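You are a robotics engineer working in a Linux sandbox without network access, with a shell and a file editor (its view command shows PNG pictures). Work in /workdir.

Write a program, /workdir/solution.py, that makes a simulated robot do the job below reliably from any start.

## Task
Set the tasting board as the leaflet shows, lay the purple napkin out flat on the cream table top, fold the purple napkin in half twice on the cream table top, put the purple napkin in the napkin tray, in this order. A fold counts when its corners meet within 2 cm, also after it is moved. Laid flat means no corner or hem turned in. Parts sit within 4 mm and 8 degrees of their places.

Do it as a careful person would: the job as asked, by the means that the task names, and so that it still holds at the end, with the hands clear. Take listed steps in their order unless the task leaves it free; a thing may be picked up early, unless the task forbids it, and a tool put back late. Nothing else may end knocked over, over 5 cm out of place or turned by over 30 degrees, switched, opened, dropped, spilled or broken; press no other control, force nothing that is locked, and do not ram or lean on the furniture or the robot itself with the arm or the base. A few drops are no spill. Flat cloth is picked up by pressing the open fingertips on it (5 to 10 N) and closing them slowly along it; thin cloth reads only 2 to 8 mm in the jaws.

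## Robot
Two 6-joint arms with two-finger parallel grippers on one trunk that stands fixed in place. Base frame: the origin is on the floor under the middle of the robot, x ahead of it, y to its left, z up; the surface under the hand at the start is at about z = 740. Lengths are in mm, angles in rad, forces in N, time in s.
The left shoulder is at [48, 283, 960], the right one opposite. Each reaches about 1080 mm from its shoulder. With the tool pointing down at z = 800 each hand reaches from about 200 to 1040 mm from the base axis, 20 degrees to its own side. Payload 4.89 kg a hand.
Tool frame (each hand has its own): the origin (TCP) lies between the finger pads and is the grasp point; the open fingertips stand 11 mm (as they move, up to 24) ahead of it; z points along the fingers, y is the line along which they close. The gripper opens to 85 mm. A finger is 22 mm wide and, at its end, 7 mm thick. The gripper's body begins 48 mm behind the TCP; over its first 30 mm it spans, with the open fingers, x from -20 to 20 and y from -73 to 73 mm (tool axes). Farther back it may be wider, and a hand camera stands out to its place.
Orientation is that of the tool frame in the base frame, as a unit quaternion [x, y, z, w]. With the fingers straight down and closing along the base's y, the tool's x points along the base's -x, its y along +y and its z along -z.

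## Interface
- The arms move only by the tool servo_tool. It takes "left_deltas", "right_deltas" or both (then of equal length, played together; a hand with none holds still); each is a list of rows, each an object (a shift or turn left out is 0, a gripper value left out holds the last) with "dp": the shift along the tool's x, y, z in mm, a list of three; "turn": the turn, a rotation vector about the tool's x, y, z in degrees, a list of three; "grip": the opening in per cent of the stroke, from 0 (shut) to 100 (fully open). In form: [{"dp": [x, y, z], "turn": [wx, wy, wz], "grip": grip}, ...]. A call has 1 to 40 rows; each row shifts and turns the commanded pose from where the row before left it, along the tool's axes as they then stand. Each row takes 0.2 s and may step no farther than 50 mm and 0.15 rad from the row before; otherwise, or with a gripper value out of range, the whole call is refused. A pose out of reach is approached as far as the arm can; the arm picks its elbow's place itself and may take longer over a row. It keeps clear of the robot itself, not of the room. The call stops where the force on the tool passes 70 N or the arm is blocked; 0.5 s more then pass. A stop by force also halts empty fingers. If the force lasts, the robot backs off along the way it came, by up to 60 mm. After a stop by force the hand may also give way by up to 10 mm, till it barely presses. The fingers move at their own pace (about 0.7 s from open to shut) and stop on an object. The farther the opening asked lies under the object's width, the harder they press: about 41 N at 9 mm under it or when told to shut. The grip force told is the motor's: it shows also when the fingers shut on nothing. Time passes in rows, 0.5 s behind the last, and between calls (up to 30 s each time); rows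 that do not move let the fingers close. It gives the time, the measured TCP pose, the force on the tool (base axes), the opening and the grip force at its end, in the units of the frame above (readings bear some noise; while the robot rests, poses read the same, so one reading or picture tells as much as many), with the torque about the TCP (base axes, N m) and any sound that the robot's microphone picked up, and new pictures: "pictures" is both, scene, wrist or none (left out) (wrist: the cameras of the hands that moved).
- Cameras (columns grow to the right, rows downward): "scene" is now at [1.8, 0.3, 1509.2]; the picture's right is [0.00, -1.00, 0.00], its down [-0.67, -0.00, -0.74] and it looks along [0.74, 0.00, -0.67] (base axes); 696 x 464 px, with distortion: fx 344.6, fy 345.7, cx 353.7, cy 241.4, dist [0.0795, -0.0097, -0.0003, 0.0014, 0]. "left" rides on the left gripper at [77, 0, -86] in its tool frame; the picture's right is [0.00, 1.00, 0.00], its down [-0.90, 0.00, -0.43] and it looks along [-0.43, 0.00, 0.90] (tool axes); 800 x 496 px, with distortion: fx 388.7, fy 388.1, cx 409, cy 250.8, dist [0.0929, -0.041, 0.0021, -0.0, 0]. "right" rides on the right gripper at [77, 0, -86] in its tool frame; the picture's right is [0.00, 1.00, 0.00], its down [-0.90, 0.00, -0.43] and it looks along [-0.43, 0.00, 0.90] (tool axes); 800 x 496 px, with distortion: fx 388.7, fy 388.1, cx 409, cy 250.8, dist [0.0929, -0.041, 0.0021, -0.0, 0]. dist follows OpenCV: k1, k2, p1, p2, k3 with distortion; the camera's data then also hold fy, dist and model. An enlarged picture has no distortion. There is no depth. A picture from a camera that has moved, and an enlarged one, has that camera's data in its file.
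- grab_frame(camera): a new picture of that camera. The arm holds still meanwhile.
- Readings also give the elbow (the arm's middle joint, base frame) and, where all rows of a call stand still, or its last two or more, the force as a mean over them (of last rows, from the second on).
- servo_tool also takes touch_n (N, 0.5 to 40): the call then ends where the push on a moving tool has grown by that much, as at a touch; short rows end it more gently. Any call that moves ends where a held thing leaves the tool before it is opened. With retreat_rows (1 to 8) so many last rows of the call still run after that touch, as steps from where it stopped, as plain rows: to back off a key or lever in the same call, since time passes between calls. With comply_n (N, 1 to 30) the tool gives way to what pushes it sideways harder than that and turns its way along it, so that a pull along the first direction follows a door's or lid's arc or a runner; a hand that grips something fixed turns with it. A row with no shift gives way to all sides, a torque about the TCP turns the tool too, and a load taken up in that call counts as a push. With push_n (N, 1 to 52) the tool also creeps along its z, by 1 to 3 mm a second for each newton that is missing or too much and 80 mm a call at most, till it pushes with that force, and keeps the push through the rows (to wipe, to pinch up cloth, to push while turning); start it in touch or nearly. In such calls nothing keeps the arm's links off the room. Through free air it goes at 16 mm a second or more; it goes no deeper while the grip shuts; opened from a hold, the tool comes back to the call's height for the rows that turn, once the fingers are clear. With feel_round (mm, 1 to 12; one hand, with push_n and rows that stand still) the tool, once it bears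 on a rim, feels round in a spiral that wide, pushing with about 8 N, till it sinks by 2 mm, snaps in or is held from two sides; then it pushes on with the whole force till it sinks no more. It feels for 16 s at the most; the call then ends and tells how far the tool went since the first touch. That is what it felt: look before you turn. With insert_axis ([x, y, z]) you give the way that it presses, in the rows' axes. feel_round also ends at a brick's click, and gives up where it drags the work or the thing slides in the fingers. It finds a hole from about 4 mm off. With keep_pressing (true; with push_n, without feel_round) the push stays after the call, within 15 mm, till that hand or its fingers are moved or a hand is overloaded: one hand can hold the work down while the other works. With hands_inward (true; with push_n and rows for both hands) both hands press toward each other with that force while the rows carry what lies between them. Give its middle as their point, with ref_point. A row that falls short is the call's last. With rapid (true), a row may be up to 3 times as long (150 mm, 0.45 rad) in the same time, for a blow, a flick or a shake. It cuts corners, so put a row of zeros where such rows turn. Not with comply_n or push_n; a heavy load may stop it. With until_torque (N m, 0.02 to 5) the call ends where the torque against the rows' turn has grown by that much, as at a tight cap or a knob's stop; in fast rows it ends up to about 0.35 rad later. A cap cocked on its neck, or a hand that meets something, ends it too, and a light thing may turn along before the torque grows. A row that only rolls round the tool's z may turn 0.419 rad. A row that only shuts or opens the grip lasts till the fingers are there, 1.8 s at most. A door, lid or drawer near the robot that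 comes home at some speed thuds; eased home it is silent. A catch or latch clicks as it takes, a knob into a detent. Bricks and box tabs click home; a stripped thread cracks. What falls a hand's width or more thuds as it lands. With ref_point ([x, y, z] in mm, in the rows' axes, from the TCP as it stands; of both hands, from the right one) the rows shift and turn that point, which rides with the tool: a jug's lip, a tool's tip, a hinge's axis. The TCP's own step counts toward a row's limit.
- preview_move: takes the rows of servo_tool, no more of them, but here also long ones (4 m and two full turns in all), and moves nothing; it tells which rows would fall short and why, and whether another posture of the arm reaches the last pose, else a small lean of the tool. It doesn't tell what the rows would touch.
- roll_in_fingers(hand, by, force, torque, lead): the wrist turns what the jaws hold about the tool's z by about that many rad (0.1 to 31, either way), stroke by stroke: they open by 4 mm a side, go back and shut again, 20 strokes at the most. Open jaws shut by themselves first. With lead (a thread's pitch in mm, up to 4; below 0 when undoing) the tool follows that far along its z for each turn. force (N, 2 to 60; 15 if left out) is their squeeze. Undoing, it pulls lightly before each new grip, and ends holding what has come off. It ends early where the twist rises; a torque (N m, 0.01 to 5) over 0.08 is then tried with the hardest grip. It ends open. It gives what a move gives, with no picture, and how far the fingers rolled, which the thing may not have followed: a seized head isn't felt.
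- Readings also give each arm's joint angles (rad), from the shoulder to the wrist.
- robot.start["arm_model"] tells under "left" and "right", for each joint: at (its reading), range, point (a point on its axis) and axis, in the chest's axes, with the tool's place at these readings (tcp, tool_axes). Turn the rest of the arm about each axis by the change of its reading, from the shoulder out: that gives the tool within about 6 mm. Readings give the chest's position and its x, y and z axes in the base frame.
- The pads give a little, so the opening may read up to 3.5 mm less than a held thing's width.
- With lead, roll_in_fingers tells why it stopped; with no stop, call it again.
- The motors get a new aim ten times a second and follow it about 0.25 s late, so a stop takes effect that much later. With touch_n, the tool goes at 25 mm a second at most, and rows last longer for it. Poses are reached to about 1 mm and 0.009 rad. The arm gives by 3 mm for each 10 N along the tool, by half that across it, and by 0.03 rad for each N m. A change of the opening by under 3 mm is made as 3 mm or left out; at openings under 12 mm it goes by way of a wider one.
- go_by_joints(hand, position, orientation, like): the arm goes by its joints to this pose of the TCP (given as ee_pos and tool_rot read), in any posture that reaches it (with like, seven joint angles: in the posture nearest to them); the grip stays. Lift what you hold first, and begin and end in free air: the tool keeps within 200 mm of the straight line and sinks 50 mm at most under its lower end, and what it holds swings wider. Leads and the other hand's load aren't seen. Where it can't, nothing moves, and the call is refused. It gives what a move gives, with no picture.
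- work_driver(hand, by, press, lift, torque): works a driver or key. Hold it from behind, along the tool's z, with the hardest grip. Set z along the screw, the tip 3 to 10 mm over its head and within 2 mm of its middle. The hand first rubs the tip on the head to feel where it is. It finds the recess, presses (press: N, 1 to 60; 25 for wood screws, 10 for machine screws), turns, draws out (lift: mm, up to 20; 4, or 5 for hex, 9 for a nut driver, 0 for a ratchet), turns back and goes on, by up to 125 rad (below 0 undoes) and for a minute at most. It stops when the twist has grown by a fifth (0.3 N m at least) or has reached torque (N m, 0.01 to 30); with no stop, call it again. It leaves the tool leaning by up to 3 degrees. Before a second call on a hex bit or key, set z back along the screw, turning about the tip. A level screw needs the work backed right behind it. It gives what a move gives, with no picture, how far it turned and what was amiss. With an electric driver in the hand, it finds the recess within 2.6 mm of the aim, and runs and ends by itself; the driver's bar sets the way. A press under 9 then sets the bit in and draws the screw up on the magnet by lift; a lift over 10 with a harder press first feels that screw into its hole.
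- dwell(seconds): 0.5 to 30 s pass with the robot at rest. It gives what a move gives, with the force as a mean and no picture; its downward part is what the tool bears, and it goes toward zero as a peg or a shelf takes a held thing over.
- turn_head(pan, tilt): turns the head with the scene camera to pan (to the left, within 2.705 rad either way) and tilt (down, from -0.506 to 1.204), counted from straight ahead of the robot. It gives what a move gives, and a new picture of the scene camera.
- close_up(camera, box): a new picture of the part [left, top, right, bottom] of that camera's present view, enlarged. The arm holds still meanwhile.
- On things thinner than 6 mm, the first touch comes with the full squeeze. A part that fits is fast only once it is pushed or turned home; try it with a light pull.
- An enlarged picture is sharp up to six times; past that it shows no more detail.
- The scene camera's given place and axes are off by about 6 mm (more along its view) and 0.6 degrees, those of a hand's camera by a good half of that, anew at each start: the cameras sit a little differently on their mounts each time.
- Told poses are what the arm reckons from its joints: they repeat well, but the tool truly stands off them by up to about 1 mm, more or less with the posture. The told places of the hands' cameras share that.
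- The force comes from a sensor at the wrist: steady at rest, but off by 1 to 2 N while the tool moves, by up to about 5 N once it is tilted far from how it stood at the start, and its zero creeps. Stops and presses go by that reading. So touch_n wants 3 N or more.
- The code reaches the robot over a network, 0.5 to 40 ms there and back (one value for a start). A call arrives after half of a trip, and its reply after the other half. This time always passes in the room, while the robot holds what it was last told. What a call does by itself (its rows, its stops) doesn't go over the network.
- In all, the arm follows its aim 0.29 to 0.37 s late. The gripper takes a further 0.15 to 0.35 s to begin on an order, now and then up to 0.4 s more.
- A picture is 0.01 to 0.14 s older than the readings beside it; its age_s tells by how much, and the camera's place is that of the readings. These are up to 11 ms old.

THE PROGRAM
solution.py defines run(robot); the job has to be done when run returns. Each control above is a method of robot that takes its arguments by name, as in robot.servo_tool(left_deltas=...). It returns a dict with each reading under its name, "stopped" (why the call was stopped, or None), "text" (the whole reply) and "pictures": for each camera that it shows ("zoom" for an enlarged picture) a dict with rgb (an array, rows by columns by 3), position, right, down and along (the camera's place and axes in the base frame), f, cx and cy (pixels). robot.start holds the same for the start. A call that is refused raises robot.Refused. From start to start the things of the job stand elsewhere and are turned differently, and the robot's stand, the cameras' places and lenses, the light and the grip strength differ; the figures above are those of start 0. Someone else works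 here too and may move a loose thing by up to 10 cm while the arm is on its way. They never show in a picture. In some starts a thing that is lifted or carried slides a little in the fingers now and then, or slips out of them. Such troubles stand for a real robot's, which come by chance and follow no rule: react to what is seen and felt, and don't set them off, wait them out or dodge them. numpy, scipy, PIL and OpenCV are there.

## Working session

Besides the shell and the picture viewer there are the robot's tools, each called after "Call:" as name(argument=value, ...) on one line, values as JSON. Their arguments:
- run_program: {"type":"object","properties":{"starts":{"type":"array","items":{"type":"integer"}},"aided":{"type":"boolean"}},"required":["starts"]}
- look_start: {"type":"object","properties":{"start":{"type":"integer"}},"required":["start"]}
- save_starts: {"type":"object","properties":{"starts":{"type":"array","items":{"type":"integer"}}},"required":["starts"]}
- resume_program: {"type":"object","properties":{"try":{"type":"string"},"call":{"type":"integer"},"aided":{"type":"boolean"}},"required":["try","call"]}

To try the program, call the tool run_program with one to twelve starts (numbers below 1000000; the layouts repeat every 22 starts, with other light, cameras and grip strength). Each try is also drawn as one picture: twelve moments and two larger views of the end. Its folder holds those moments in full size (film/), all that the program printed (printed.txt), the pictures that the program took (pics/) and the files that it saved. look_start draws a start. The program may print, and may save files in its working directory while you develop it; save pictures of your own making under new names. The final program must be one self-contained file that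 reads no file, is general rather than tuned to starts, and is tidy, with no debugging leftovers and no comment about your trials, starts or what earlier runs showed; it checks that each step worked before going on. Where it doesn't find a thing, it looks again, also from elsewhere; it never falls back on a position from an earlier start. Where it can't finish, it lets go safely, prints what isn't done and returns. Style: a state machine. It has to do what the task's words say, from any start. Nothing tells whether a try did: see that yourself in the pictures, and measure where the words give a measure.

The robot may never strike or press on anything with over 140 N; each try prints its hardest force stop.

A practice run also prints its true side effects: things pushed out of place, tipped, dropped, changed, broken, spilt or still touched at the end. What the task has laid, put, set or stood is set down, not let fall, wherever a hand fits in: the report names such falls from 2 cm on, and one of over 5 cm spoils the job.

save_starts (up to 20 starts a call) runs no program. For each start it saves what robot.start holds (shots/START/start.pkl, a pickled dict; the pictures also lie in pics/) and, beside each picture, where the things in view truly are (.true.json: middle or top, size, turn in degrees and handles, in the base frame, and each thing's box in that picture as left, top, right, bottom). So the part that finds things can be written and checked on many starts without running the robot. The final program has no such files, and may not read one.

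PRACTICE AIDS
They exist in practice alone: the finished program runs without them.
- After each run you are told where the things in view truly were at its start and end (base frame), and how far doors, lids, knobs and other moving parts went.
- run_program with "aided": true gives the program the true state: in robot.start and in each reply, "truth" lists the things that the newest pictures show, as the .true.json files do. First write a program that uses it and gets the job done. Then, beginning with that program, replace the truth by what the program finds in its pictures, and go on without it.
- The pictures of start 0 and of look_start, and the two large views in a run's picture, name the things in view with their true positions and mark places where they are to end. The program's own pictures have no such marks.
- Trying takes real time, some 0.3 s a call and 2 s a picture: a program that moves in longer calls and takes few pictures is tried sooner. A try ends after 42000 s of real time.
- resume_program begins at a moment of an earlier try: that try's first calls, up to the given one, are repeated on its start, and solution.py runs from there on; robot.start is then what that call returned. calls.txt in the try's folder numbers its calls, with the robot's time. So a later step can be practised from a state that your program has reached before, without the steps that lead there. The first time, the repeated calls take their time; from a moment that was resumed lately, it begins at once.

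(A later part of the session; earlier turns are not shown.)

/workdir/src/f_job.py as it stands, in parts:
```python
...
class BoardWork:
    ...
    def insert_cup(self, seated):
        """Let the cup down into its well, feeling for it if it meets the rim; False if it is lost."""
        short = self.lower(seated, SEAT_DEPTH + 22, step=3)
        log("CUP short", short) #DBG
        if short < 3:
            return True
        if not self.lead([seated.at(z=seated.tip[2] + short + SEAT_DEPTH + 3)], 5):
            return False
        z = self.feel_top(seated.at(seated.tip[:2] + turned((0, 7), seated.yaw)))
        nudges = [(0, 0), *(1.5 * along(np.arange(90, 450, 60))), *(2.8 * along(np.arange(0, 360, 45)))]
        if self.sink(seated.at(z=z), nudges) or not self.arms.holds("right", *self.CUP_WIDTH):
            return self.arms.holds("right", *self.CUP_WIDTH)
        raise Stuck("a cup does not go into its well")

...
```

```bash
cd /workdir; for s in 221 24 47 70 94 271 31 142 168 41; do echo "== $s $(grep -c 'STATE survey' runs/024_start$s/log.txt) surveys; $(grep END runs/024_start$s/log.txt)"; grep -E "^(TOP|SINK|CUP|CHECK|STATE lost)" runs/024_start$s/log.txt | sed -E 's/SINK (\(|\[)[^])]*(\)|\]) /s/; s/ \[[^]]*\]$//; s/TOP /|T/; s/CUP short /|C/' | tr '\n' ' '; echo; done; for s in 0 191; do echo "=== $s"; grep -E "^(STATE|carry|slide|RIGID|board )" runs/024_start$s/log.txt | sed -E 's/Fit\(pose=array\(//; s/\), support=np.float64\(([0-9.]{4})[0-9]*\), count=np.int64\(([0-9]+)\)\)/ \1 \2/; s/  +/ /g; s/array//g' | sed '/RIGID/q' | tr '\n' '|' | sed 's/STATE /\n/g' | cut -c1-250 | head -40; done
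```

```text
== 221 1 surveys; END 2963.61
|T0.6 s8.8 s9.8 s0.0 |T0.1 s-0.1 |T0.6 s0.0 |T0.4 s0.0 |C8.8 |T0.4 s7.8 s-0.3 |C0.1 |C-0.5 |C0.6 CHECK [[1.0, 1.0, 1.0, 1.0], [1.0, 1.0, 1.0, 1.0]] 
== 24 1 surveys; END 2337.29
|T0.2 s0.1 |T-0.1 s0.1 |T0.3 s-0.2 |T-0.3 s8.8 s0.1 |C0.6 |C0.3 |C0.0 |C-0.4 CHECK [[1.0, 1.0, 1.0, 1.0], [1.0, 1.0, 1.0, 1.0]] 
== 47 1 surveys; END 1919.4
|T0.5 s0.0 |T0.1 s0.1 |T-0.4 s0.0 |T0.4 s-0.4 |C0.0 |C0.6 |C0.0 |C9.2 |T0.7 s8.5 s0.1 CHECK [[1.0, 1.0, 1.0, 1.0], [1.0, 1.0, 1.0, 1.0]] 
== 70 1 surveys; END 2674.17
|T-0.2 s0.1 |T-0.3 s-0.1 |T-0.5 s-0.2 |T-0.7 s9.3 s-0.1 |C-0.5 |C0.6 |C0.4 |C0.3 CHECK [[1.0, 1.0, 1.0, 1.0], [1.0, 1.0, 1.0, 1.0]] 
== 94 2 surveys; END 2952.18
|T-0.1 s-0.1 |T0.1 s0.0 |T9.0 s-0.2 |T6.0 s-0.2 |C8.6 |T0.4 s7.5 s-0.4 |C0.0 |C0.0 |C0.8 CHECK [[1.0, 1.0, 1.0, 1.0], [1.0, 1.0, 1.0, 1.0]] 
== 271 1 surveys; END 2395.97
|T-0.1 s-0.3 |T0.1 s-0.1 |T0.3 s9.1 s10.0 s-0.3 |T-0.7 s-0.2 |C-0.1 |C0.7 |C0.4 |C-0.4 CHECK [[1.0, 1.0, 1.0, 1.0], [1.0, 1.0, 1.0, 1.0]] 
== 31 3 surveys; END 2314.05
STATE lost |T0.0 s-0.1 |T-0.2 s0.1 |T5.4 s0.1 |T5.3 s8.8 s0.0 |C0.1 |C0.0 |C-0.5 |C7.8 |T-1.8 s2.8 CHECK [[1.0, 1.0, 1.0, 1.0], [1.0, 1.0, 1.0, 1.0]] 
== 142 1 surveys; END 2374.18
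|T4.1 s0.1 |T0.5 s-0.1 |T4.0 s0.1 |T-1.3 s0.3 |C7.5 |T-0.5 s-0.0 |C-0.6 |C0.3 |C-0.1 CHECK [[1.0, 1.0, 1.0, 1.0], [1.0, 1.0, 1.0, 1.0]] 
== 168 1 surveys; END 2495.03
|T-0.9 s0.1 |T0.3 s-0.6 |T-0.5 s0.4 |T-0.2 s9.1 s9.8 s0.0 |C-0.3 |C0.3 |C0.1 |C9.9 |T0.6 s9.6 s8.2 s8.5 s9.6 s9.5 s9.2 s9.5 s9.4 s-0.3 CHECK [[1.0, 1.0, 1.0, 1.0], [1.0, 1.0, 1.0, 1.0]] 
== 41 2 surveys; END 2615.96
|T-0.5 s0.0 |T0.7 s-0.3 |T0.0 s-0.2 |T-0.6 s-0.1 |C1.6 |C0.9 |C1.7 |C8.4 |T0.3 s7.9 s9.9 s10.0 s4.2 s0.3 CHECK [[1.0, 1.0, 1.0, 1.0], [1.0, 1.0, 1.0, 1.0]] 
=== 0

rigid|
survey|board [963.3, 81.7, 273.5] 0.93 2830 [963.3 81.7 273.5]|
read_leaflet|
next_on_board|
clear_place|
clear_place|
fetch_board|carry None 84.0 [963.3 81.7 273.5] [ 642. -500. 270.]|
slide_board|slide (Hold(hand='left', web=0.0, tilt=10), ([963.3, 81.7, 273.5]), ([943.3, 81.7, 273.5]))|board [965.5, 81.4, 274.1, -1.3] 0.87 497 [964.8 81.4 274.1]|board [945.8, 81.5, 273.1, -1.9] 0.90 437 [944.9 81.5 273.1]|
fetch_board|carry None 84.0 [944.9 81.5 273.1] [ 642. -500. 270.]|
slide_board|slide None|RIGID STUCK the board is out of reach|
=== 191

rigid|
survey|board [1046. , 37.1, 64.3] 0.91 2571 [1046. 37.1 64.3]|
read_leaflet|
next_on_board|
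clear_place|
fetch_board|carry None 84.0 [1046. 37.1 64.3] [ 642. -400. 90.]|
slide_board|slide (Hold(hand='right', web=-141.0, tilt=-30), ([1046. , 37.1, 64.3]), ([986. , -42.9, 104.3]))|board [1045. , 36.9, 64.6, -0.9] 0.88 423 [1044.4 37. 64.6]|board [997.2, -40.5, 100.6, 0.4] 0.97 429 [997.4 -40.5 100.6]|
fetch_board|carry Hold(hand='right', web=0.0, tilt=-30) 84.0 [997.4 -40.5 100.6] [ 642. -400. 90.]|board [997. , -40.5, 100.5, -0.1] 0.95 506 [996.9 -40.5 100.5]|
survey|board [1026.1, -84. , 100.3] 0.96 2563 [1026.1 -84. 100.3]|
next_on_board|
clear_place|
fetch_board|carry None 84.0 [1026.1 -84. 100.3] [ 642. -400. 90.]|
slide_board|slide (Hold(hand='right', web=0.0, tilt=-38), ([1026.1, -84. , 100.3]), ([1006.1, -84. , 100.3]))|board [1025.3, -84.5, 100.4, -0. ] 0.95 505 [1025.2 -84.5 100.4]|
survey|board [1025.8, -83.8, 100.2] 0.96 2531 [1025.8 -83.8 100.2]|
next_on_board|
clear_place|
fetch_board|carry None 84.0 [1025.8 -83.8 100.2] [ 642. -400. 90.]|
slide_board|slide (Hold(hand='right', web=0.0, tilt=-38), ([1025.8, -83.8, 100.2]), ([1005.8, -83.8, 100.2]))|board [1025.2, -84.4, 100.5, -0.5] 0.95 506 [1024.6 -84.6 100.5]|
survey|board [1026.2, -83.9, 100.3] 0.96 2531 [1026.2 -83.9 100.3]|
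next_on_board|
clear_place|
fetch_board|carry None 84.0 [1026.2 -83.9 100.3] [ 642. -400. 90.]|
slide_board|slide (Hold(hand='right', web=0.0, tilt=-38), ([1026.2, -83.9, 100.3]), ([1006.2, -83.9, 100.3]))|board [1024.9, -84.4, 100.4, -0.1] 0.95 506 [1024.9 -84.5 100.4]|
survey|board [1026.2, -84. , 100.2] 0.96 2555 [1026.2 -84. 100.2]|
next_on_board|
clear_place|
fetch_board|carry None 84.0 [1026.2 -84. 100.2] [ 642. -400. 90.]|
slide_board|slide (Hold(hand='right', web=0.0, tilt=-38), ([1026.2, -84. , 100.2]), ([1006.2, -84. , 100.2]))|board [1025.5, -84.5, 100.4, -0.6] 0.95 506 [1024.8 -84.6 100.4]|
survey|board [1026.2, -83.7, 100.4] 0.96 2543 [1026.2 -83.7 100.4]|
next_on_board|
clear_place|
fetch_board|carry None 84.0 [1026.2 -83.7 100.4] [ 642. -400. 90.]|
slide_board|slide (Hold(hand='right', web=0.0, tilt=-38), ([1026.2, -83.7, 100.4]), ([1006.2, -83.7, 100.4]))|board [1025.4, -84.7, 100.4, -0.1] 0.94 506 [1025.2 -84.7 100.4]|
survey|board [1026.1, -83.8, 100.2] 0.96 2533 [1026.1 -83.8 100.2]|
next_on_board|
clear_place|
fetch_board|carry None 84.0 [1026.1 -83.8 100.2] [ 642. -400. 90.]|
slide_board|slide (Hold(hand='right', web=0.0, tilt=-38), ([1026.1, -83.8, 100.2]), ([1006.1, -83.8, 100.2]))|board [1024.9, -84.8, 100.4, -0.1] 0.94 506 [1024.8 -84.8 100.4]|
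survey|board [1025.9, -83.6, 100.3] 0.96 2554 [1025.9 -83.6 100.3]|
```

```bash
cd /workdir; for s in 221 24 47 70 94; do echo "=== $s"; sed -n '/^LANE/,$p' runs/024_start$s/log.txt | grep -vE "^ #|^board|^holder|^cup|^sign|^tray|^mount" | sed -E 's/  +/ /g; s/, /,/g; s/,74[012]\]/]/g' | cut -c1-170; done
```

```text
=== 221
LANE 0 [0. 0. 0.]
FRONT 570.5
STATE inspect
 NAP look [[879,35],[839,-47],[695,-86],[753,86]] 0.31 799.0
SHEET [156.2 193.8] [158.8 238.1] 34.76 59.58 hem [751.1 83.1] [696. -84.1] 246
STATE straighten_hem
STATE inspect
 NAP look [[870,43],[827,-61],[601,-143],[602,144]] 0.62 782.0
SHEET [305.3 260.8] [116.6 292.6] 14.41 20.8 hem [604. 141.4] [ 603.9 -142.8] 291
STATE lay_out
 NAP scooped [[836,110],[767,-90],[559,-138,749],[554,142,751]] 0.72 771.0
 NAP lay [[538,130,601],[519,-100,633],[526,-138,896],[529,142,895]] 0.11 900.0
 NAP lay [[582,150],[600,-139,751],[855,-138,763],[859,140,762]] 0.87 769.0
STATE inspect
 NAP look [[584,150],[602,-139,751],[880,-141],[878,141]] 0.95 751.0
SHEET [293.3 284. ] [274.5 290.5] 8.81 5.59 hem [585.7 146.8] [ 605.2 -141.4] 293
STATE lay_out
 NAP scooped [[548,150,751],[551,-137,752],[833,-152],[839,138]] 0.97 753.0
 NAP lay [[525,150,899],[525,-137,899],[522,-150,608],[517,136,603]] 0.09 902.0
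 NAP lay [[858,149,767],[855,-138,766],[583,-149],[585,143]] 0.95 768.0
STATE inspect
 NAP look [[880,151],[882,-139],[590,-154],[588,140]] 0.99 746.0
SHEET [287. 293.4] [291. 289.7] 6.62 3.57 hem [590.7 137.9] [ 594.2 -152.2] 293
STATE fold_once
EDGE [-42.2 5.2] -0.86
 NAP look [[841,154],[837,-137],[553,-145,722],[551,147,729]] 0.96 746.0
EDGE [0.4 0.3] 0.41
 NAP scooped [[841,153],[833,-139],[542,-134,756],[549,146,752]] 0.97 756.0
 NAP over [[850,153],[840,-135],[827,-127,772],[822,150,767]] 0.5 772.0
 NAP look [[858,154],[842,-136],[848,-134,745],[849,152]] 0.5 752.0
STRIP [141.4 140.6] [289.1 295.3] 3.01 6.34
STATE turn_strip
 NAP look [[883,-75],[591,-68],[593,-75,743],[880,-66]] 0.52 752.0
TURNED [293.2 291. ] [143.5 141.4] 3.56 4.47
STATE fold_again
EDGE [-40.3 -4.1] -1.44
 NAP look [[877,-77],[588,-68],[589,-74,743],[874,-68]] 0.51 752.0
EDGE [-35.7 -1.3] 0.1
 NAP look [[869,-74],[575,-68],[577,-74,743],[866,-65]] 0.52 752.0
EDGE [-26.8 -3.2] -0.87
 NAP look [[839,-79],[554,-67,724],[549,-74,734],[836,-70]] 0.5 752.0
EDGE [ 1.5 -0.7] 0.04
 NAP scooped [[838,-79],[571,-65],[542,-69,756],[834,-71]] 0.49 756.0
 NAP over [[846,-78],[815,-70,752],[823,-74,780],[842,-68,744]] 0.26 780.0
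 NAP look [[850,-77],[834,-73,760],[860,-75,747],[846,-69]] 0.26 762.0
QUARTER [133.4 147.8] [147. 146.7] 3.25 7.55
STATE stow
EDGE [-169. 5.3] -1.47
 NAP look [[677,-74],[661,-69,759],[687,-73,747],[674,-66]] 0.24 763.0
EDGE [ 4.6 -2.5] -2.06
 NAP look [[681,-79],[665,-74,760],[691,-79,747],[678,-71]] 0.25 762.0
EDGE [-1.6 1.2] -0.33
END 2963.61
=== 24
LANE 115 [0. 0. 0.]
FRONT 571.44
STATE inspect
 NAP look [[817,158,753],[791,76],[691,-30],[646,185]] 0.35 799.0
SHEET [183.3 208.3] [133.3 220.6] 25.8 41.76 hem [648.3 183.6] [690.8 -27.5] 262
STATE straighten_hem
STATE inspect
 NAP look [[829,151],[791,76],[603,-34],[597,246]] 0.52 781.0
SHEET [242.5 257.2] [111.8 309. ] 23.79 35.38 hem [599.6 245.2] [602.7 -31.2] 286
STATE lay_out
 NAP scooped [[820,168],[785,64],[569,-22,744],[551,251,752]] 0.64 775.0
 NAP lay [[538,260,604],[522,14,622],[525,-23,881],[526,251,899]] 0.1 899.0
 NAP lay [[584,273],[601,-9,757],[854,-22,745],[857,251,767]] 0.92 767.0
STATE inspect
 NAP look [[589,274],[603,-8,757],[866,-24,753],[882,254]] 0.96 759.0
SHEET [293.4 299.7] [272.1 291.6] 15.79 17.16 hem [593.5 273.1] [611.9 -15.9] 299
STATE lay_out
 NAP scooped [[567,253,744],[554,-17,756],[827,-38,748],[835,247]] 0.93 756.0
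STATE put_down
STATE inspect
 NAP look [[565,259,716],[544,-20,721],[824,-38,747],[829,249]] 0.91 747.0
SHEET [274.6 267.6] [288.1 284.6] 5.55 10.9 hem [562.9 255.5] [547.8 -12.4] 299
STATE draw_back
STATE inspect
 NAP look [[583,260],[586,-26,754],[870,-37,746],[874,249]] 0.98 754.0
SHEET [290.2 291.9] [286.8 289.4] 7.01 5.84 hem [587.1 259.1] [588.9 -28.3] 291
STATE fold_once
EDGE [-35. 3.5] 1.13
 NAP look [[561,259,720],[551,-24,745],[837,-31,746],[836,254]] 0.95 746.0
EDGE [0.5 1.5] 0.54
 NAP scooped [[567,254,745],[551,-28,753],[837,-31,746],[835,256]] 0.96 753.0
 NAP over [[822,250,751],[822,-28,766],[843,-31,747],[844,252]] 0.49 767.0
 NAP look [[831,254,754],[849,-28],[851,-31],[845,253]] 0.51 754.0
STRIP [141.6 142.5] [284.8 297.8] 4.89 4.69
STATE turn_strip
 NAP look [[888,72,756],[603,37],[601,35],[886,65]] 0.49 756.0
TURNED [297.3 287.9] [141.7 143.8] 2.71 4.56
STATE fold_again
EDGE [-46.5 -4.3] -5.17
 NAP look [[888,72,756],[603,37],[601,35],[886,65]] 0.49 756.0
EDGE [-44.4 -5.6] -6.1
 NAP look [[840,58,756],[553,46,735],[552,45,733],[837,51]] 0.49 756.0
EDGE [-0.7 -1.5] -0.95
 NAP scooped [[804,69,756],[568,41,718],[569,40,699],[802,66]] 0.43 756.0
END 2337.29
=== 47
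LANE -5 [ 0. -40. 0.]
STATE make_room
LANE -5 [0. 0. 0.]
FRONT 570.16
STATE inspect
 NAP look [[863,94],[825,-7],[693,-44],[678,194]] 0.4 803.0
SHEET [191.5 230. ] [191.8 205.6] 71.91 86.02 hem [677.7 192.8] [692.7 -40.3] 284
STATE straighten_hem
STATE inspect
 NAP look [[857,100],[824,-36],[603,-145],[593,145]] 0.67 781.0
SHEET [237.9 274. ] [131. 293.9] 9.38 29.87 hem [592.9 142.3] [ 606.4 -144.3] 291
STATE lay_out
 NAP scooped [[830,126],[779,-102],[546,-142,754],[545,134,752]] 0.79 770.0
 NAP lay [[537,144,613],[518,-132,623],[526,-140,903],[523,133,905]] 0.1 905.0
 NAP lay [[585,150],[590,-141],[856,-143,768],[855,133,770]] 0.91 770.0
STATE inspect
 NAP look [[590,152],[593,-140],[881,-145,749],[885,140]] 0.98 754.0
SHEET [294.5 287. ] [285.3 289.8] 5.25 4.82 hem [591.2 149.3] [ 595.5 -137.7] 290
STATE fold_once
EDGE [-43.5 -8.9] 0.39
 NAP look [[552,142,725],[558,-149,727],[838,-154,748],[839,134]] 0.95 753.0
EDGE [ 0.7 -1.2] -0.36
 NAP scooped [[544,130,755],[554,-148,751],[838,-154,748],[839,134]] 0.97 755.0
 NAP over [[826,122,772],[820,-148,764],[844,-153,748],[845,132]] 0.49 772.0
 NAP look [[854,129],[845,-149,744],[852,-154],[852,135]] 0.5 753.0
STRIP [145. 147.1] [285.8 296.2] 4.76 7.95
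STATE turn_strip
 NAP look [[874,-73],[592,-70,744],[588,-77],[877,-71]] 0.5 751.0
TURNED [293.7 286.9] [141.4 141.5] 1.23 5.99
STATE fold_again
EDGE [-39.4 -7.8] -2.62
 NAP look [[832,-87],[549,-72,736],[549,-78,724],[834,-86]] 0.5 751.0
EDGE [0.6 2. ] 0.87
 NAP scooped [[832,-87],[551,-71,727],[555,-77,716],[834,-86]] 0.49 751.0
END 1919.4
=== 70
LANE -70 [ 60. -10. 0.]
STATE make_room
LANE -70 [0. 0. 0.]
FRONT 569.95
STATE inspect
 NAP look [[884,-25],[816,-87],[703,-108],[730,69]] 0.31 798.0
SHEET [160. 171.5] [137.7 205.2] 36.13 72.17 hem [730.7 65.8] [ 702.1 -105.3] 211
STATE straighten_hem
STATE inspect
 NAP look [[880,13],[797,-112],[598,-214],[596,78]] 0.7 767.0
SHEET [281.1 277.4] [141.9 294.8] 8.11 17.8 hem [598.7 75.8] [ 599.1 -211.6] 291
STATE lay_out
 NAP scooped [[838,73],[759,-134],[557,-214,749],[551,75,752]] 0.82 766.0
 NAP lay [[527,85,603],[507,-183,609],[525,-213,892],[525,76,898]] 0.08 900.0
 NAP lay [[584,97,744],[575,-192],[854,-213,758],[855,73,765]] 0.95 767.0
STATE inspect
 NAP look [[585,94,745],[579,-194],[869,-214],[878,76]] 0.98 745.0
SHEET [289.2 292.7] [286.9 285.8] 5.18 6.82 hem [587.9 93.2] [ 581.7 -193. ] 289
STATE fold_once
EDGE [-33.8 -12.9] 2.59
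 NAP look [[554,73,715],[551,-213,732],[839,-220],[832,73]] 0.93 744.0
EDGE [ 3.9 -0.1] -0.61
 NAP look [[553,73,716],[552,-214,735],[840,-220],[834,72]] 0.93 745.0
EDGE [ 2.7 -0.6] -0.5
 NAP scooped [[542,52,756],[550,-212,751],[840,-218],[825,76]] 0.95 756.0
 NAP over [[818,50,772],[823,-217,765],[853,-217],[830,74]] 0.5 772.0
 NAP look [[838,63],[841,-219],[853,-218],[831,74]] 0.51 755.0
STRIP [139.2 141.9] [291.1 293.7] 7.48 7.85
STATE turn_strip
 NAP look [[874,-141],[588,-133],[589,-145],[882,-135]] 0.51 755.0
TURNED [295.5 290.6] [143. 143.3] 5.55 6.25
STATE fold_again
EDGE [-39.4 -0.3] -1.14
 NAP look [[832,-143],[549,-131,733],[551,-144,730],[840,-136]] 0.51 755.0
EDGE [0.8 0.5] -0.32
 NAP scooped [[832,-143],[549,-132,753],[550,-144,752],[840,-136]] 0.51 755.0
 NAP over [[838,-141,743],[824,-128,768],[823,-140,768],[841,-137]] 0.26 771.0
 NAP look [[839,-141,743],[845,-130,743],[845,-141,744],[842,-137]] 0.26 756.0
QUARTER [145.9 141. ] [145.3 149.9] 3.21 2.38
STATE stow
EDGE [-162.4 -8.5] 0.14
 NAP look [[676,-149,743],[682,-138,743],[681,-149,744],[679,-145]] 0.25 756.0
EDGE [ 1.6 -0.3] -0.97
END 2674.17
=== 94
LANE -30 [ 0. -70. 0.]
STATE make_room
LANE -30 [0. 0. 0.]
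FRONT 569.55
STATE inspect
 NAP look [[879,35],[839,-47],[695,-86],[753,86]] 0.31 799.0
SHEET [155.8 195.4] [167.1 236.4] 39.14 58.47 hem [750.8 84.6] [694.6 -84.5] 250
STATE straighten_hem
STATE inspect
 NAP look [[868,37],[819,-82],[601,-157,743],[603,126]] 0.65 781.0
SHEET [274.5 268. ] [157.4 284.8] 20.11 29.51 hem [602.8 122.8] [ 601.7 -157.2] 283
STATE lay_out
 NAP scooped [[830,91],[782,-123],[551,-167,752],[546,107,754]] 0.76 771.0
 NAP lay [[527,120,613],[514,-156,612],[524,-166,898],[526,107,901]] 0.11 904.0
 NAP lay [[584,120],[591,-170,751],[855,-167,766],[856,107,768]] 0.93 770.0
STATE inspect
 NAP look [[590,122],[594,-169,751],[878,-174],[881,110]] 0.97 751.0
SHEET [289.9 294.3] [283.1 292.9] 7.71 7.63 hem [590.9 119.4] [ 595.3 -171. ] 294
STATE fold_once
EDGE [-41.9 -1.4] 1.04
 NAP look [[552,116,720],[550,-172,737],[838,-173],[835,113]] 0.94 745.0
EDGE [1.2 0.2] -0.35
 NAP scooped [[543,111,753],[551,-173,751],[838,-173],[831,116]] 0.96 756.0
 NAP over [[820,101,772],[827,-173,766],[849,-171],[832,115]] 0.5 772.0
 NAP look [[841,108],[845,-174],[850,-171],[832,116]] 0.5 755.0
STRIP [146.6 142.3] [289.2 298.2] 7.14 8.98
STATE turn_strip
 NAP look [[874,-103],[593,-96],[595,-101],[882,-94]] 0.5 754.0
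TURNED [302.4 294.2] [147.6 142.7] 7.48 7.56
STATE fold_again
EDGE [-36.8 -8.2] -3.18
 NAP look [[831,-118],[551,-95,735],[555,-101,732],[840,-110]] 0.5 754.0
EDGE [4.1 2.6] 1.21
 NAP look [[839,-111],[557,-94,739],[559,-100,738],[847,-103]] 0.51 754.0
EDGE [-1.4 -1.3] 0.03
 NAP scooped [[839,-111],[556,-94,750],[559,-99,748],[847,-103]] 0.51 754.0
 NAP over [[847,-107],[828,-102,760],[827,-107,759],[850,-103]] 0.27 764.0
 NAP look [[848,-107],[842,-103,746],[838,-109,747],[851,-103]] 0.27 755.0
QUARTER [146.8 142.4] [149.8 150.4] 5.52 2.88
STATE stow
EDGE [-164. -2.3] -0.16
 NAP look [[683,-110],[677,-105,746],[672,-111,747],[685,-105]] 0.24 754.0
EDGE [ 1.8 -0.9] -0.26
TRAY True [768. 263.9 2. ]
STATE check_tray
 NAP look [[826,189,746],[824,195,751],[821,189,751],[828,196,746]] 0.24 768.0
STOWED [142.5 142.8] [150.4 152.8] 5.42 9.74 [-14.8 -3.5] -16.39
STATE tidy_up
STATE tidy_up
END 2952.18
```

```bash
cd /workdir; ls; wc -l src/*.py; cat src/g_cloth.py
```

```text
__pycache__
dev
pics
runs
shots
solution.py
src
start0
  112 src/a_head.py
  184 src/b_see.py
  211 src/c_find.py
  120 src/c_look.py
  184 src/d_arm.py
   58 src/e_plan.py
  544 src/f_job.py
  356 src/g_cloth.py
   42 src/z_run.py
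 1811 total


# ------------------------------------------------------------------ handling cloth

class Fingers:
    """What the hands do with cloth. Where both hands are named, they work together.

    Cloth is moved over the table under the fingertips, and picked up where it overhangs the table's edge.
    """

    TIP_BACK = 3.0                        # the fingertips shut this far in front of the table's edge

    def __init__(self, arms):
        self.arms = arms

    def shove(self, paths, opening, push=9):
        """Press the fingertips on the cloth at the first pose of each path and slide it through the others."""
        arms, z = self.arms, TABLE + 10 - TIP_AHEAD + fingers_ahead(opening)
        arms.travel({hand: path[0].at(z=z + 30) for hand, path in paths.items()}, grip=opening)
        arms.follow({hand: [path[0].at(z=z)] for hand, path in paths.items()}, step=12)
        arms.servo({hand: [{}] * 4 for hand in paths}, push_n=push)
        arms.sunk = dict.fromkeys(HANDS, 0.0)
        arms.follow({hand: [pose.at(z=arms.pose(hand).tip[2]) for pose in path[1:] + path[-1:]]
                     for hand, path in paths.items()}, step=12, push_n=push)
        self.rise(paths)

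    def rise(self, hands):
        """Lift the hands off the cloth; a stop as the cloth leaves the fingertips is no reason to stay."""
        for _ in range(3):
            poses = {hand: self.arms.pose(hand) for hand in hands}
            if self.arms.follow({hand: [pose.at(z=pose.tip[2] + up) for up in (12, 60)] for hand, pose in poses.items()}, step=20):
                return

    def scoop(self, front, ys, top):
        """Take the overhanging cloth between a finger that rises from below and one that stays at the height top."""
        def pose(hand, x, z, opening):
            lean = 65 - max(SIDE[hand] * ys[hand] - 240, 0) / 10
            return hand_pose(np.array([front + x + np.cos(np.radians(lean)) * opening / 2, ys[hand]]),
                             TABLE + z + np.sin(np.radians(lean)) * opening / 2, -90 * SIDE[hand], (lean, 0))

        def go(way, opening, step):
            return self.arms.follow({hand: [pose(hand, x, z, opening) for x, z in way] for hand in ys}, step, opening)

        wide, narrow, x = top - TABLE + 32, max(top - TABLE + 4, 14), -self.TIP_BACK
        self.arms.travel({hand: pose(hand, -10, 110, wide) for hand in ys}, grip=wide)
        go([(-52, 30), (-48, -32), (-16, -32)], wide, 35)
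        go([(x - 1, -32)], wide, 6)
        for z, share in ((-20, 0.3), (-10, 0.7), (-1, 1.0)):
            go([(x - 1, z)], wide + (narrow - wide) * share, 5)
        go([(x, 4)] * 5, 0, 5)
        for _ in range(2):
            if max(self.arms.width(hand) for hand in ys) > 8:
                self.arms.servo({hand: [{"grip": 0}] for hand in ys})
        return self.holding(ys)

    def holding(self, hands):
        return all(0.8 < self.arms.width(hand) < 9 for hand in hands)

    def lead(self, paths, step):
        """Move the held cloth; tells whether every hand still has it."""
        paths = {hand: [within_reach(hand, pose) for pose in path] for hand, path in paths.items()}
        return self.arms.follow(paths, step) and self.holding(paths)

    def let_go(self, hands, way, sweep=12):
        """Open the fingers and draw them off the cloth's edge, which they brush out along the way."""
        poses = {hand: self.arms.pose(hand) for hand in hands}

        def drawn(steps):
            return {hand: [within_reach(hand, pose.at(pose.tip[:2] + way * ahead, pose.tip[2] + up)) for ahead, up in steps]
                    for hand, pose in poses.items()}

        self.arms.follow(drawn([(8, 2)] * 4), grip=22)
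        self.arms.follow(drawn([(8 + sweep, 3), (22 + sweep, 30), (22 + sweep, 75)]), step=10)


def work_place(front, lane):
    """The part of the table over which the napkin is spread, turned and folded."""
    return Block(np.array([front + 160, lane, 0]), (320, 290), 22, TABLE)


def room_beside(place, pose, size):
    return gap(placed(traced(rectangle(size), 10), pose), place.pose, place.size).min() - place.radius


def plan_room(scene):
    """The y of the napkin's work place, and the shift that takes the empty sign holder out of it."""
    front, options = scene.table[0] - TABLE_SIZE[0] / 2, []
    shifts = sorted((np.array([x, y, 0.0]) for x, y in product(range(0, 61, 20), range(0, -241, -10))), key=length)
    outline = raised(placed(traced(rectangle(HOLDER_SIZE), 15), scene.holder), TABLE)
    others = scene.blocks("holder", "napkin")
    shifts = [shift for shift in shifts if not shift.any() or (
        min(clearance(outline + shift * share, others) for share in (0.5, 1)) > 8
        and gap(outline + shift, scene.table, TABLE_SIZE).max() < -10
        and overreach("right", hand_pose(scene.holder + shift, TABLE + 45)) < -15)]
    for lane in range(-170, 171, 5):
        place = work_place(front, lane)
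        room = min(room_beside(place, scene.tray, TRAY_SIZE), room_beside(place, scene.board, BOARD_SIZE) - 40)
        shift = min(shifts, key=lambda shift: length(shift) + 50 * max(8 - room_beside(place, scene.holder + shift, HOLDER_SIZE), 0))
        room = min(room, room_beside(place, scene.holder + shift, HOLDER_SIZE))
        options.append((0.2 * abs(lane) + 0.3 * length(shift) + 40 * shift.any() + 50 * max(4 - room, 0) - min(room, 25), lane, shift))
    return min(options, key=lambda option: option[0])[1:]


class NapkinWork:
    """The states that spread, fold and stow the napkin. Each returns the next state."""

    OVERHANG, INSET = 22.0, 17.0          # of the edge that is picked up; of the fingers from its ends
    HALF = NAPKIN / 2

    def make_room(self):
        self.count("make room for the napkin", 6)
        scene = self.scene
        scene.lane, shift = plan_room(scene)
        log("LANE", scene.lane, shift) #DBG
        if shift.any() and room_beside(work_place(scene.table[0] - TABLE_SIZE[0] / 2, scene.lane), scene.holder, HOLDER_SIZE) < 2:
            if self.holder_home is None:
                self.holder_home = scene.holder
            self.move_holder(scene.holder + shift)
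            return self.make_room
        self.arms.park("right")
        scene.see_front()
        return self.inspect

    def move_holder(self, goal):
        """Slide the empty sign holder by its rails, and see where it has come to."""
        arms, scene = self.arms, self.scene
        arms.park("left")
        arms.travel({"right": within_reach("right", hand_pose(scene.holder[:2], TABLE + 160))}, grip=STROKE)
        if scene.see_holder("right"):
            start = scene.holder
            grip = self.best_grip(start[:2], HOLDER_FLOOR + 2, [nearest(start[2], -90), nearest(start[2], 90)], 36, "holder")
            arms.travel({"right": grip.at(z=grip.tip[2] + 20)}, grip=36)
            if arms.move("right", grip, touch_n=6):
                arms.grip("right", 0)
            if arms.holds("right", 11, 21):
                turn = wrap(goal[2] - start[2], 180)
                self.lead([within_reach("right", hand_pose(goal[:2], grip.tip[2], grip.yaw + turn, turned(grip.lean, turn)))], 12)
                scene.holder = goal
            self.let_go(36, 25)
            arms.travel({"right": within_reach("right", hand_pose(scene.holder[:2], TABLE + 160))}, grip=STROKE)
            if scene.see_holder("right"):
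                return
        scene.survey()

    # -- spreading

    def inspect(self):
        """See how the napkin lies, and choose what brings it nearer to lying flat."""
        self.count("lay the napkin flat", 10)
        self.done -= {SPREAD, FOLD}
        self.outline = self.scene.see_napkin()
        self.sheet, hem = four_sided(self.outline), near_hem(self.outline)
        log("SHEET", self.sheet.depths, self.sheet.widths, self.sheet.lack, self.sheet.bulge, "hem", hem[0], hem[-1], len(hem)) #DBG
        if self.outline[:, 0].min() < self.scene.front + 2:
            return self.draw_back
        if self.sheet.misfit(NAPKIN, NAPKIN) < 12 and self.sheet.lack < 9 and self.sheet.bulge < 10:
            self.done.add(SPREAD)
            return self.fold_once
        chord = hem[0] - hem[-1]
        if chord[1] > NAPKIN - 14 - 25 * max(self.tries["straighten"] - 1, 0) and abs(chord[0]) < 50:
            return self.lay_out
        return self.straighten_hem

    def draw_back(self):
        """Draw cloth that hangs over the edge back onto the table."""
        inner = cv2.minAreaRect(np.float32(self.outline))
        sheet, shift = self.sheet, np.array([35.0, 0])
        if sheet.widths.min() > 250 and sheet.depths.min() > 200:
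            shift[0] = np.clip(self.scene.front + NAPKIN + 12 - sheet.far[:, 0].min(), 15, 70)
            self.slide(sheet, shift, 0.0, lead=-55)
        else:
            pose = hand_pose(np.maximum(inner[0], [self.scene.front + 40, -np.inf]), TABLE, -90)
            self.fingers.shove({"left": [pose, pose.at(pose.tip[:2] + shift)]}, 50)
        return self.inspect

    def straighten_hem(self):
        """Draw the two near corners apart and toward the table's edge."""
        self.tries["straighten"] += 1
        scene, hem = self.scene, near_hem(self.outline)
        left, right = (tip + 13 * inward(self.outline, tip) for tip in hem[[0, -1]])
        middle, spacing, turn = (left + right) / 2, length(left - right), heading(left - right) - 90
        paths = {hand: [] for hand in HANDS}
        for share, hand in product(np.linspace(0, 1, 7), HANDS):
            early, late = min(2 * share, 1), share ** 2
            centre = middle + (np.array([scene.front + 36, scene.lane]) - middle) * [late, early]
            place = centre + turned(LEFT, turn * (1 - late)) * SIDE[hand] * (spacing + (NAPKIN - 10 - spacing) * early) / 2
            place[0] = max(place[0], scene.front + (20 if share else 0))
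            paths[hand].append(hand_pose(place, TABLE, turn * (1 - late) - 90 * SIDE[hand]))
        self.fingers.shove(paths, VARIANT["open"], VARIANT["push"])
        return self.inspect

    def lay_out(self):
        """Lift the napkin by its near hem and draw it over the table's edge until it lies spread."""
        self.tries["straighten"] = 0
        scene, fingers, hem = self.scene, self.fingers, near_hem(self.outline)
        half = min(length(hem[0] - hem[-1]), NAPKIN) / 2 - VARIANT["inset"]
        spots = {"left": hem[int(VARIANT["inset"])], "right": hem[-int(VARIANT["inset"])]}
        ys = {hand: scene.lane + SIDE[hand] * half for hand in HANDS}
        fingers.shove({hand: [hand_pose(place + [48, -8 * SIDE[hand]], TABLE, -90 * SIDE[hand])
                              for place in (spots[hand], np.array([scene.front - self.OVERHANG - 2, ys[hand]]))]
                       for hand in HANDS}, VARIANT["open"])
        held = fingers.scoop(scene.front, ys, TABLE + 8)
        debug_hands("scooped") #DBG
        if not held:
            return self.put_down
        end = NAPKIN + 12 - self.OVERHANG + fingers.TIP_BACK
        for way, step in ((((-3, 40, 60), (0, 170, 30), (-15, 325, 0), (-45, 325, 0), (-45, 140, 0)), 30),
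                          (((30, 60, -10), (end - 40, 22, -10), (end, 6, -10)), 18)):
            if not fingers.lead({hand: [hand_pose((scene.front + x, ys[hand]), TABLE + z, -90 * SIDE[hand], (lean, 0))
                                        for x, z, lean in way] for hand in HANDS}, step):
                return self.put_down
            debug_hands("lay") #DBG
        fingers.let_go(HANDS, AHEAD, VARIANT["sweep"])
        return self.inspect

    def put_down(self):
        """A hand has missed or lost the cloth: lay what is still held on the table and start anew."""
        arms, scene = self.arms, self.scene
        poses = {hand: arms.pose(hand) for hand in HANDS}
        if max(pose.tip[2] for pose in poses.values()) < TABLE + 15:
            self.fingers.let_go(HANDS, -AHEAD)
            return self.inspect
        holders = [hand for hand in HANDS if self.fingers.holding([hand])]
        arms.park(*(hand for hand in HANDS if hand not in holders))
        if holders:
            self.fingers.lead({hand: [hand_pose((scene.front + x, poses[hand].tip[1]), z, poses[hand].yaw)
                                      for x, z in ((150, max(poses[hand].tip[2], TABLE + 150)), (300, TABLE + 10))]
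                               for hand in holders}, 18)
            self.fingers.let_go(holders, AHEAD)
        return self.inspect

    # -- folding

    def slide(self, sheet, shift, turn, lead=0.0):
        """Move the napkin as a whole: turn it about its middle and shift it."""
        across, deep = unit(sheet.near[0] - sheet.near[1]), unit(sheet.far.mean(0) - sheet.near.mean(0))
        if max(sheet.widths.mean(), sheet.depths.mean()) < 220:
            holds = {"left": hand_pose(sheet.centre, TABLE, heading(deep))}
        else:
            way = across if sheet.widths.mean() > 220 else deep
            holds = {hand: hand_pose(sheet.centre - lead * deep + SIDE[hand] * 95 * way, TABLE, heading(way) - 90 - 90 * SIDE[hand])
                     for hand in HANDS}
        shares = np.linspace(0, 1, int(abs(turn) / 10) + 2)
        self.fingers.shove({hand: [hand_pose(sheet.centre + shift * share + turned(pose.tip[:2] - sheet.centre, turn * share),
                                             TABLE, pose.yaw + turn * share) for share in shares]
                            for hand, pose in holds.items()}, 70)

    def bring_to_edge(self, overhang):
        """Slide the napkin until its near side overhangs the table's edge; gives it as it then lies, or None."""
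        scene, sheet = self.scene, self.sheet
        depths, width = sheet.depths, sheet.widths.mean()
        for _ in range(5):
            turn = 90 - heading(sheet.near[0] - sheet.near[1])
            middle = sheet.centre + turned(sheet.near.mean(0) - sheet.centre, turn)
            shift = np.array([scene.front - overhang, scene.lane]) - middle
            log("EDGE", shift, turn) #DBG
            if abs(sheet.near[:, 0] - scene.front + overhang).max() < 4.5 and abs(shift[1]) < 15:
                return sheet
            self.slide(sheet, shift + 2 * unit(shift), turn, 55 * (min(width, depths.mean()) > 220))
            seen = four_sided(scene.see_napkin())
            if abs(seen.widths[0] - width) > 20 or abs(seen.depths - depths).max() > 45:
                return None
            near = seen.far + unit(seen.near - seen.far) * depths[:, None]
            sheet = seen._replace(corners=np.array([seen.far[0], *near, seen.far[1]]))
        return None

    ARC = ((0.05, 0.09), (0.25, 0.36), (0.45, 0.45), (0.62, 0.38), (0.74, 0.28), (0.88, 0.135), (0.97, 0.045), (1.0, 0.0))

    def fold(self, layers):
        """Lay the near side onto the far side; tells whether the hands got it there."""
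        scene, fingers = self.scene, self.fingers
        sheet = self.bring_to_edge(self.OVERHANG)
        if sheet is None:
            return False
        half = max(sheet.widths[1] / 2 - self.INSET, 58)
        ys = {hand: sheet.near[:, 1].mean() + SIDE[hand] * half for hand in HANDS}
        held = fingers.scoop(scene.front, ys, TABLE + 2 + 4 * layers)
        debug_hands("scooped") #DBG
        paths = {}
        for hand, near, far in zip(HANDS, sheet.near, sheet.far):
            start = self.arms.pose(hand)
            way = far + (start.tip[:2] - near) * [-1, 1] + [VARIANT["lead"], 0] - start.tip[:2]
            paths[hand] = [hand_pose(start.tip[:2] + way * share, TABLE + 2 + 4 * layers + way[0] * height, start.yaw,
                                     start.lean + (np.array([-15, 0]) - start.lean) * min(share / 0.74, 1))
                           for share, height in self.ARC]
        if not (held and fingers.lead(paths, 16)):
            return False
        debug_hands("over") #DBG
        fingers.let_go(HANDS, AHEAD, 0)
        return True

    def fold_once(self):
        self.count("fold the napkin", 6)
        if not self.fold(1):
            return self.put_down
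        sheet = self.sheet = four_sided(self.scene.see_napkin())
        log("STRIP", sheet.depths, sheet.widths, sheet.lack, sheet.bulge) #DBG
        if sheet.misfit(self.HALF, NAPKIN) > 25:
            raise Stuck("the first fold is askew")
        return self.turn_strip

    def turn_strip(self):
        scene, sheet = self.scene, self.sheet
        self.slide(sheet, np.array([scene.front + self.HALF + 18, scene.lane]) - sheet.centre, -heading(sheet.near[0] - sheet.near[1]))
        sheet = self.sheet = four_sided(scene.see_napkin())
        log("TURNED", sheet.depths, sheet.widths, sheet.lack, sheet.bulge) #DBG
        return self.fold_again

    def fold_again(self):
        if not self.fold(2):
            raise Stuck("the second fold has failed")
        sheet = self.sheet = four_sided(self.scene.see_napkin())
        log("QUARTER", sheet.depths, sheet.widths, sheet.lack, sheet.bulge) #DBG
        if sheet.misfit(self.HALF, self.HALF) > 25:
            raise Stuck("the second fold is askew")
        self.done.add(FOLD)
        return self.stow

    # -- into the tray

    def stow(self):
        """Carry the folded napkin by its last crease and lay it in the tray."""
        self.count("put the napkin in the tray", 4)
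        arms, scene, fingers = self.arms, self.scene, self.fingers
        sheet = self.bring_to_edge(self.OVERHANG + 6)
        if sheet is None or not fingers.scoop(scene.front, {"left": sheet.near[:, 1].mean()}, TABLE + 25):
            raise Stuck("the folded napkin cannot be picked up")

        def over_tray(ahead, z, lean):
            way = nearest(scene.tray[2], 180, 90)
            return hand_pose(scene.tray[:2] + along(way) * ahead, TRAY_FLOOR + z, way - 270, -lean * along(way))

        start = arms.pose("left")
        lift = [hand_pose(start.tip[:2] + [x, 0], TABLE + z, -90, (lean, 0)) for x, z, lean in ((25, 50, 55), (90, 160, 20), (100, 190, 10))]
        held = fingers.lead({"left": lift + [over_tray(0, 190, 10)]}, 18)
        log("TRAY", scene.see_tray("left"), scene.tray) #DBG
        way = ((-150, 185, 10), (-150, 120, 15), (-85, 55, 25), (0, 30, 30), (50, 9, 30))
        if not (held and fingers.lead({"left": [over_tray(*step) for step in way]}, 14)):
            raise Stuck("the folded napkin has slipped")
        fingers.let_go(["left"], along(nearest(scene.tray[2], 180, 90)), 8)
        return self.check_tray

    def check_tray(self):
        scene = self.scene
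        outline = scene.see_napkin(scene.tray[:2], TRAY_FLOOR + 5)
        sheet = four_sided(outline)
        log("STOWED", sheet.depths, sheet.widths, sheet.lack, sheet.bulge, local(sheet.centre, scene.tray), gap(outline, scene.tray, TRAY_SIZE).max()) #DBG
        self.done.add(STOW)
        return self.tidy_up

    def tidy_up(self):
        if self.holder_home is not None and length(self.scene.holder[:2] - self.holder_home[:2]) > 15:
            self.count("put the sign holder back", 4)
            self.move_holder(self.holder_home)
            return self.tidy_up
        return None
```

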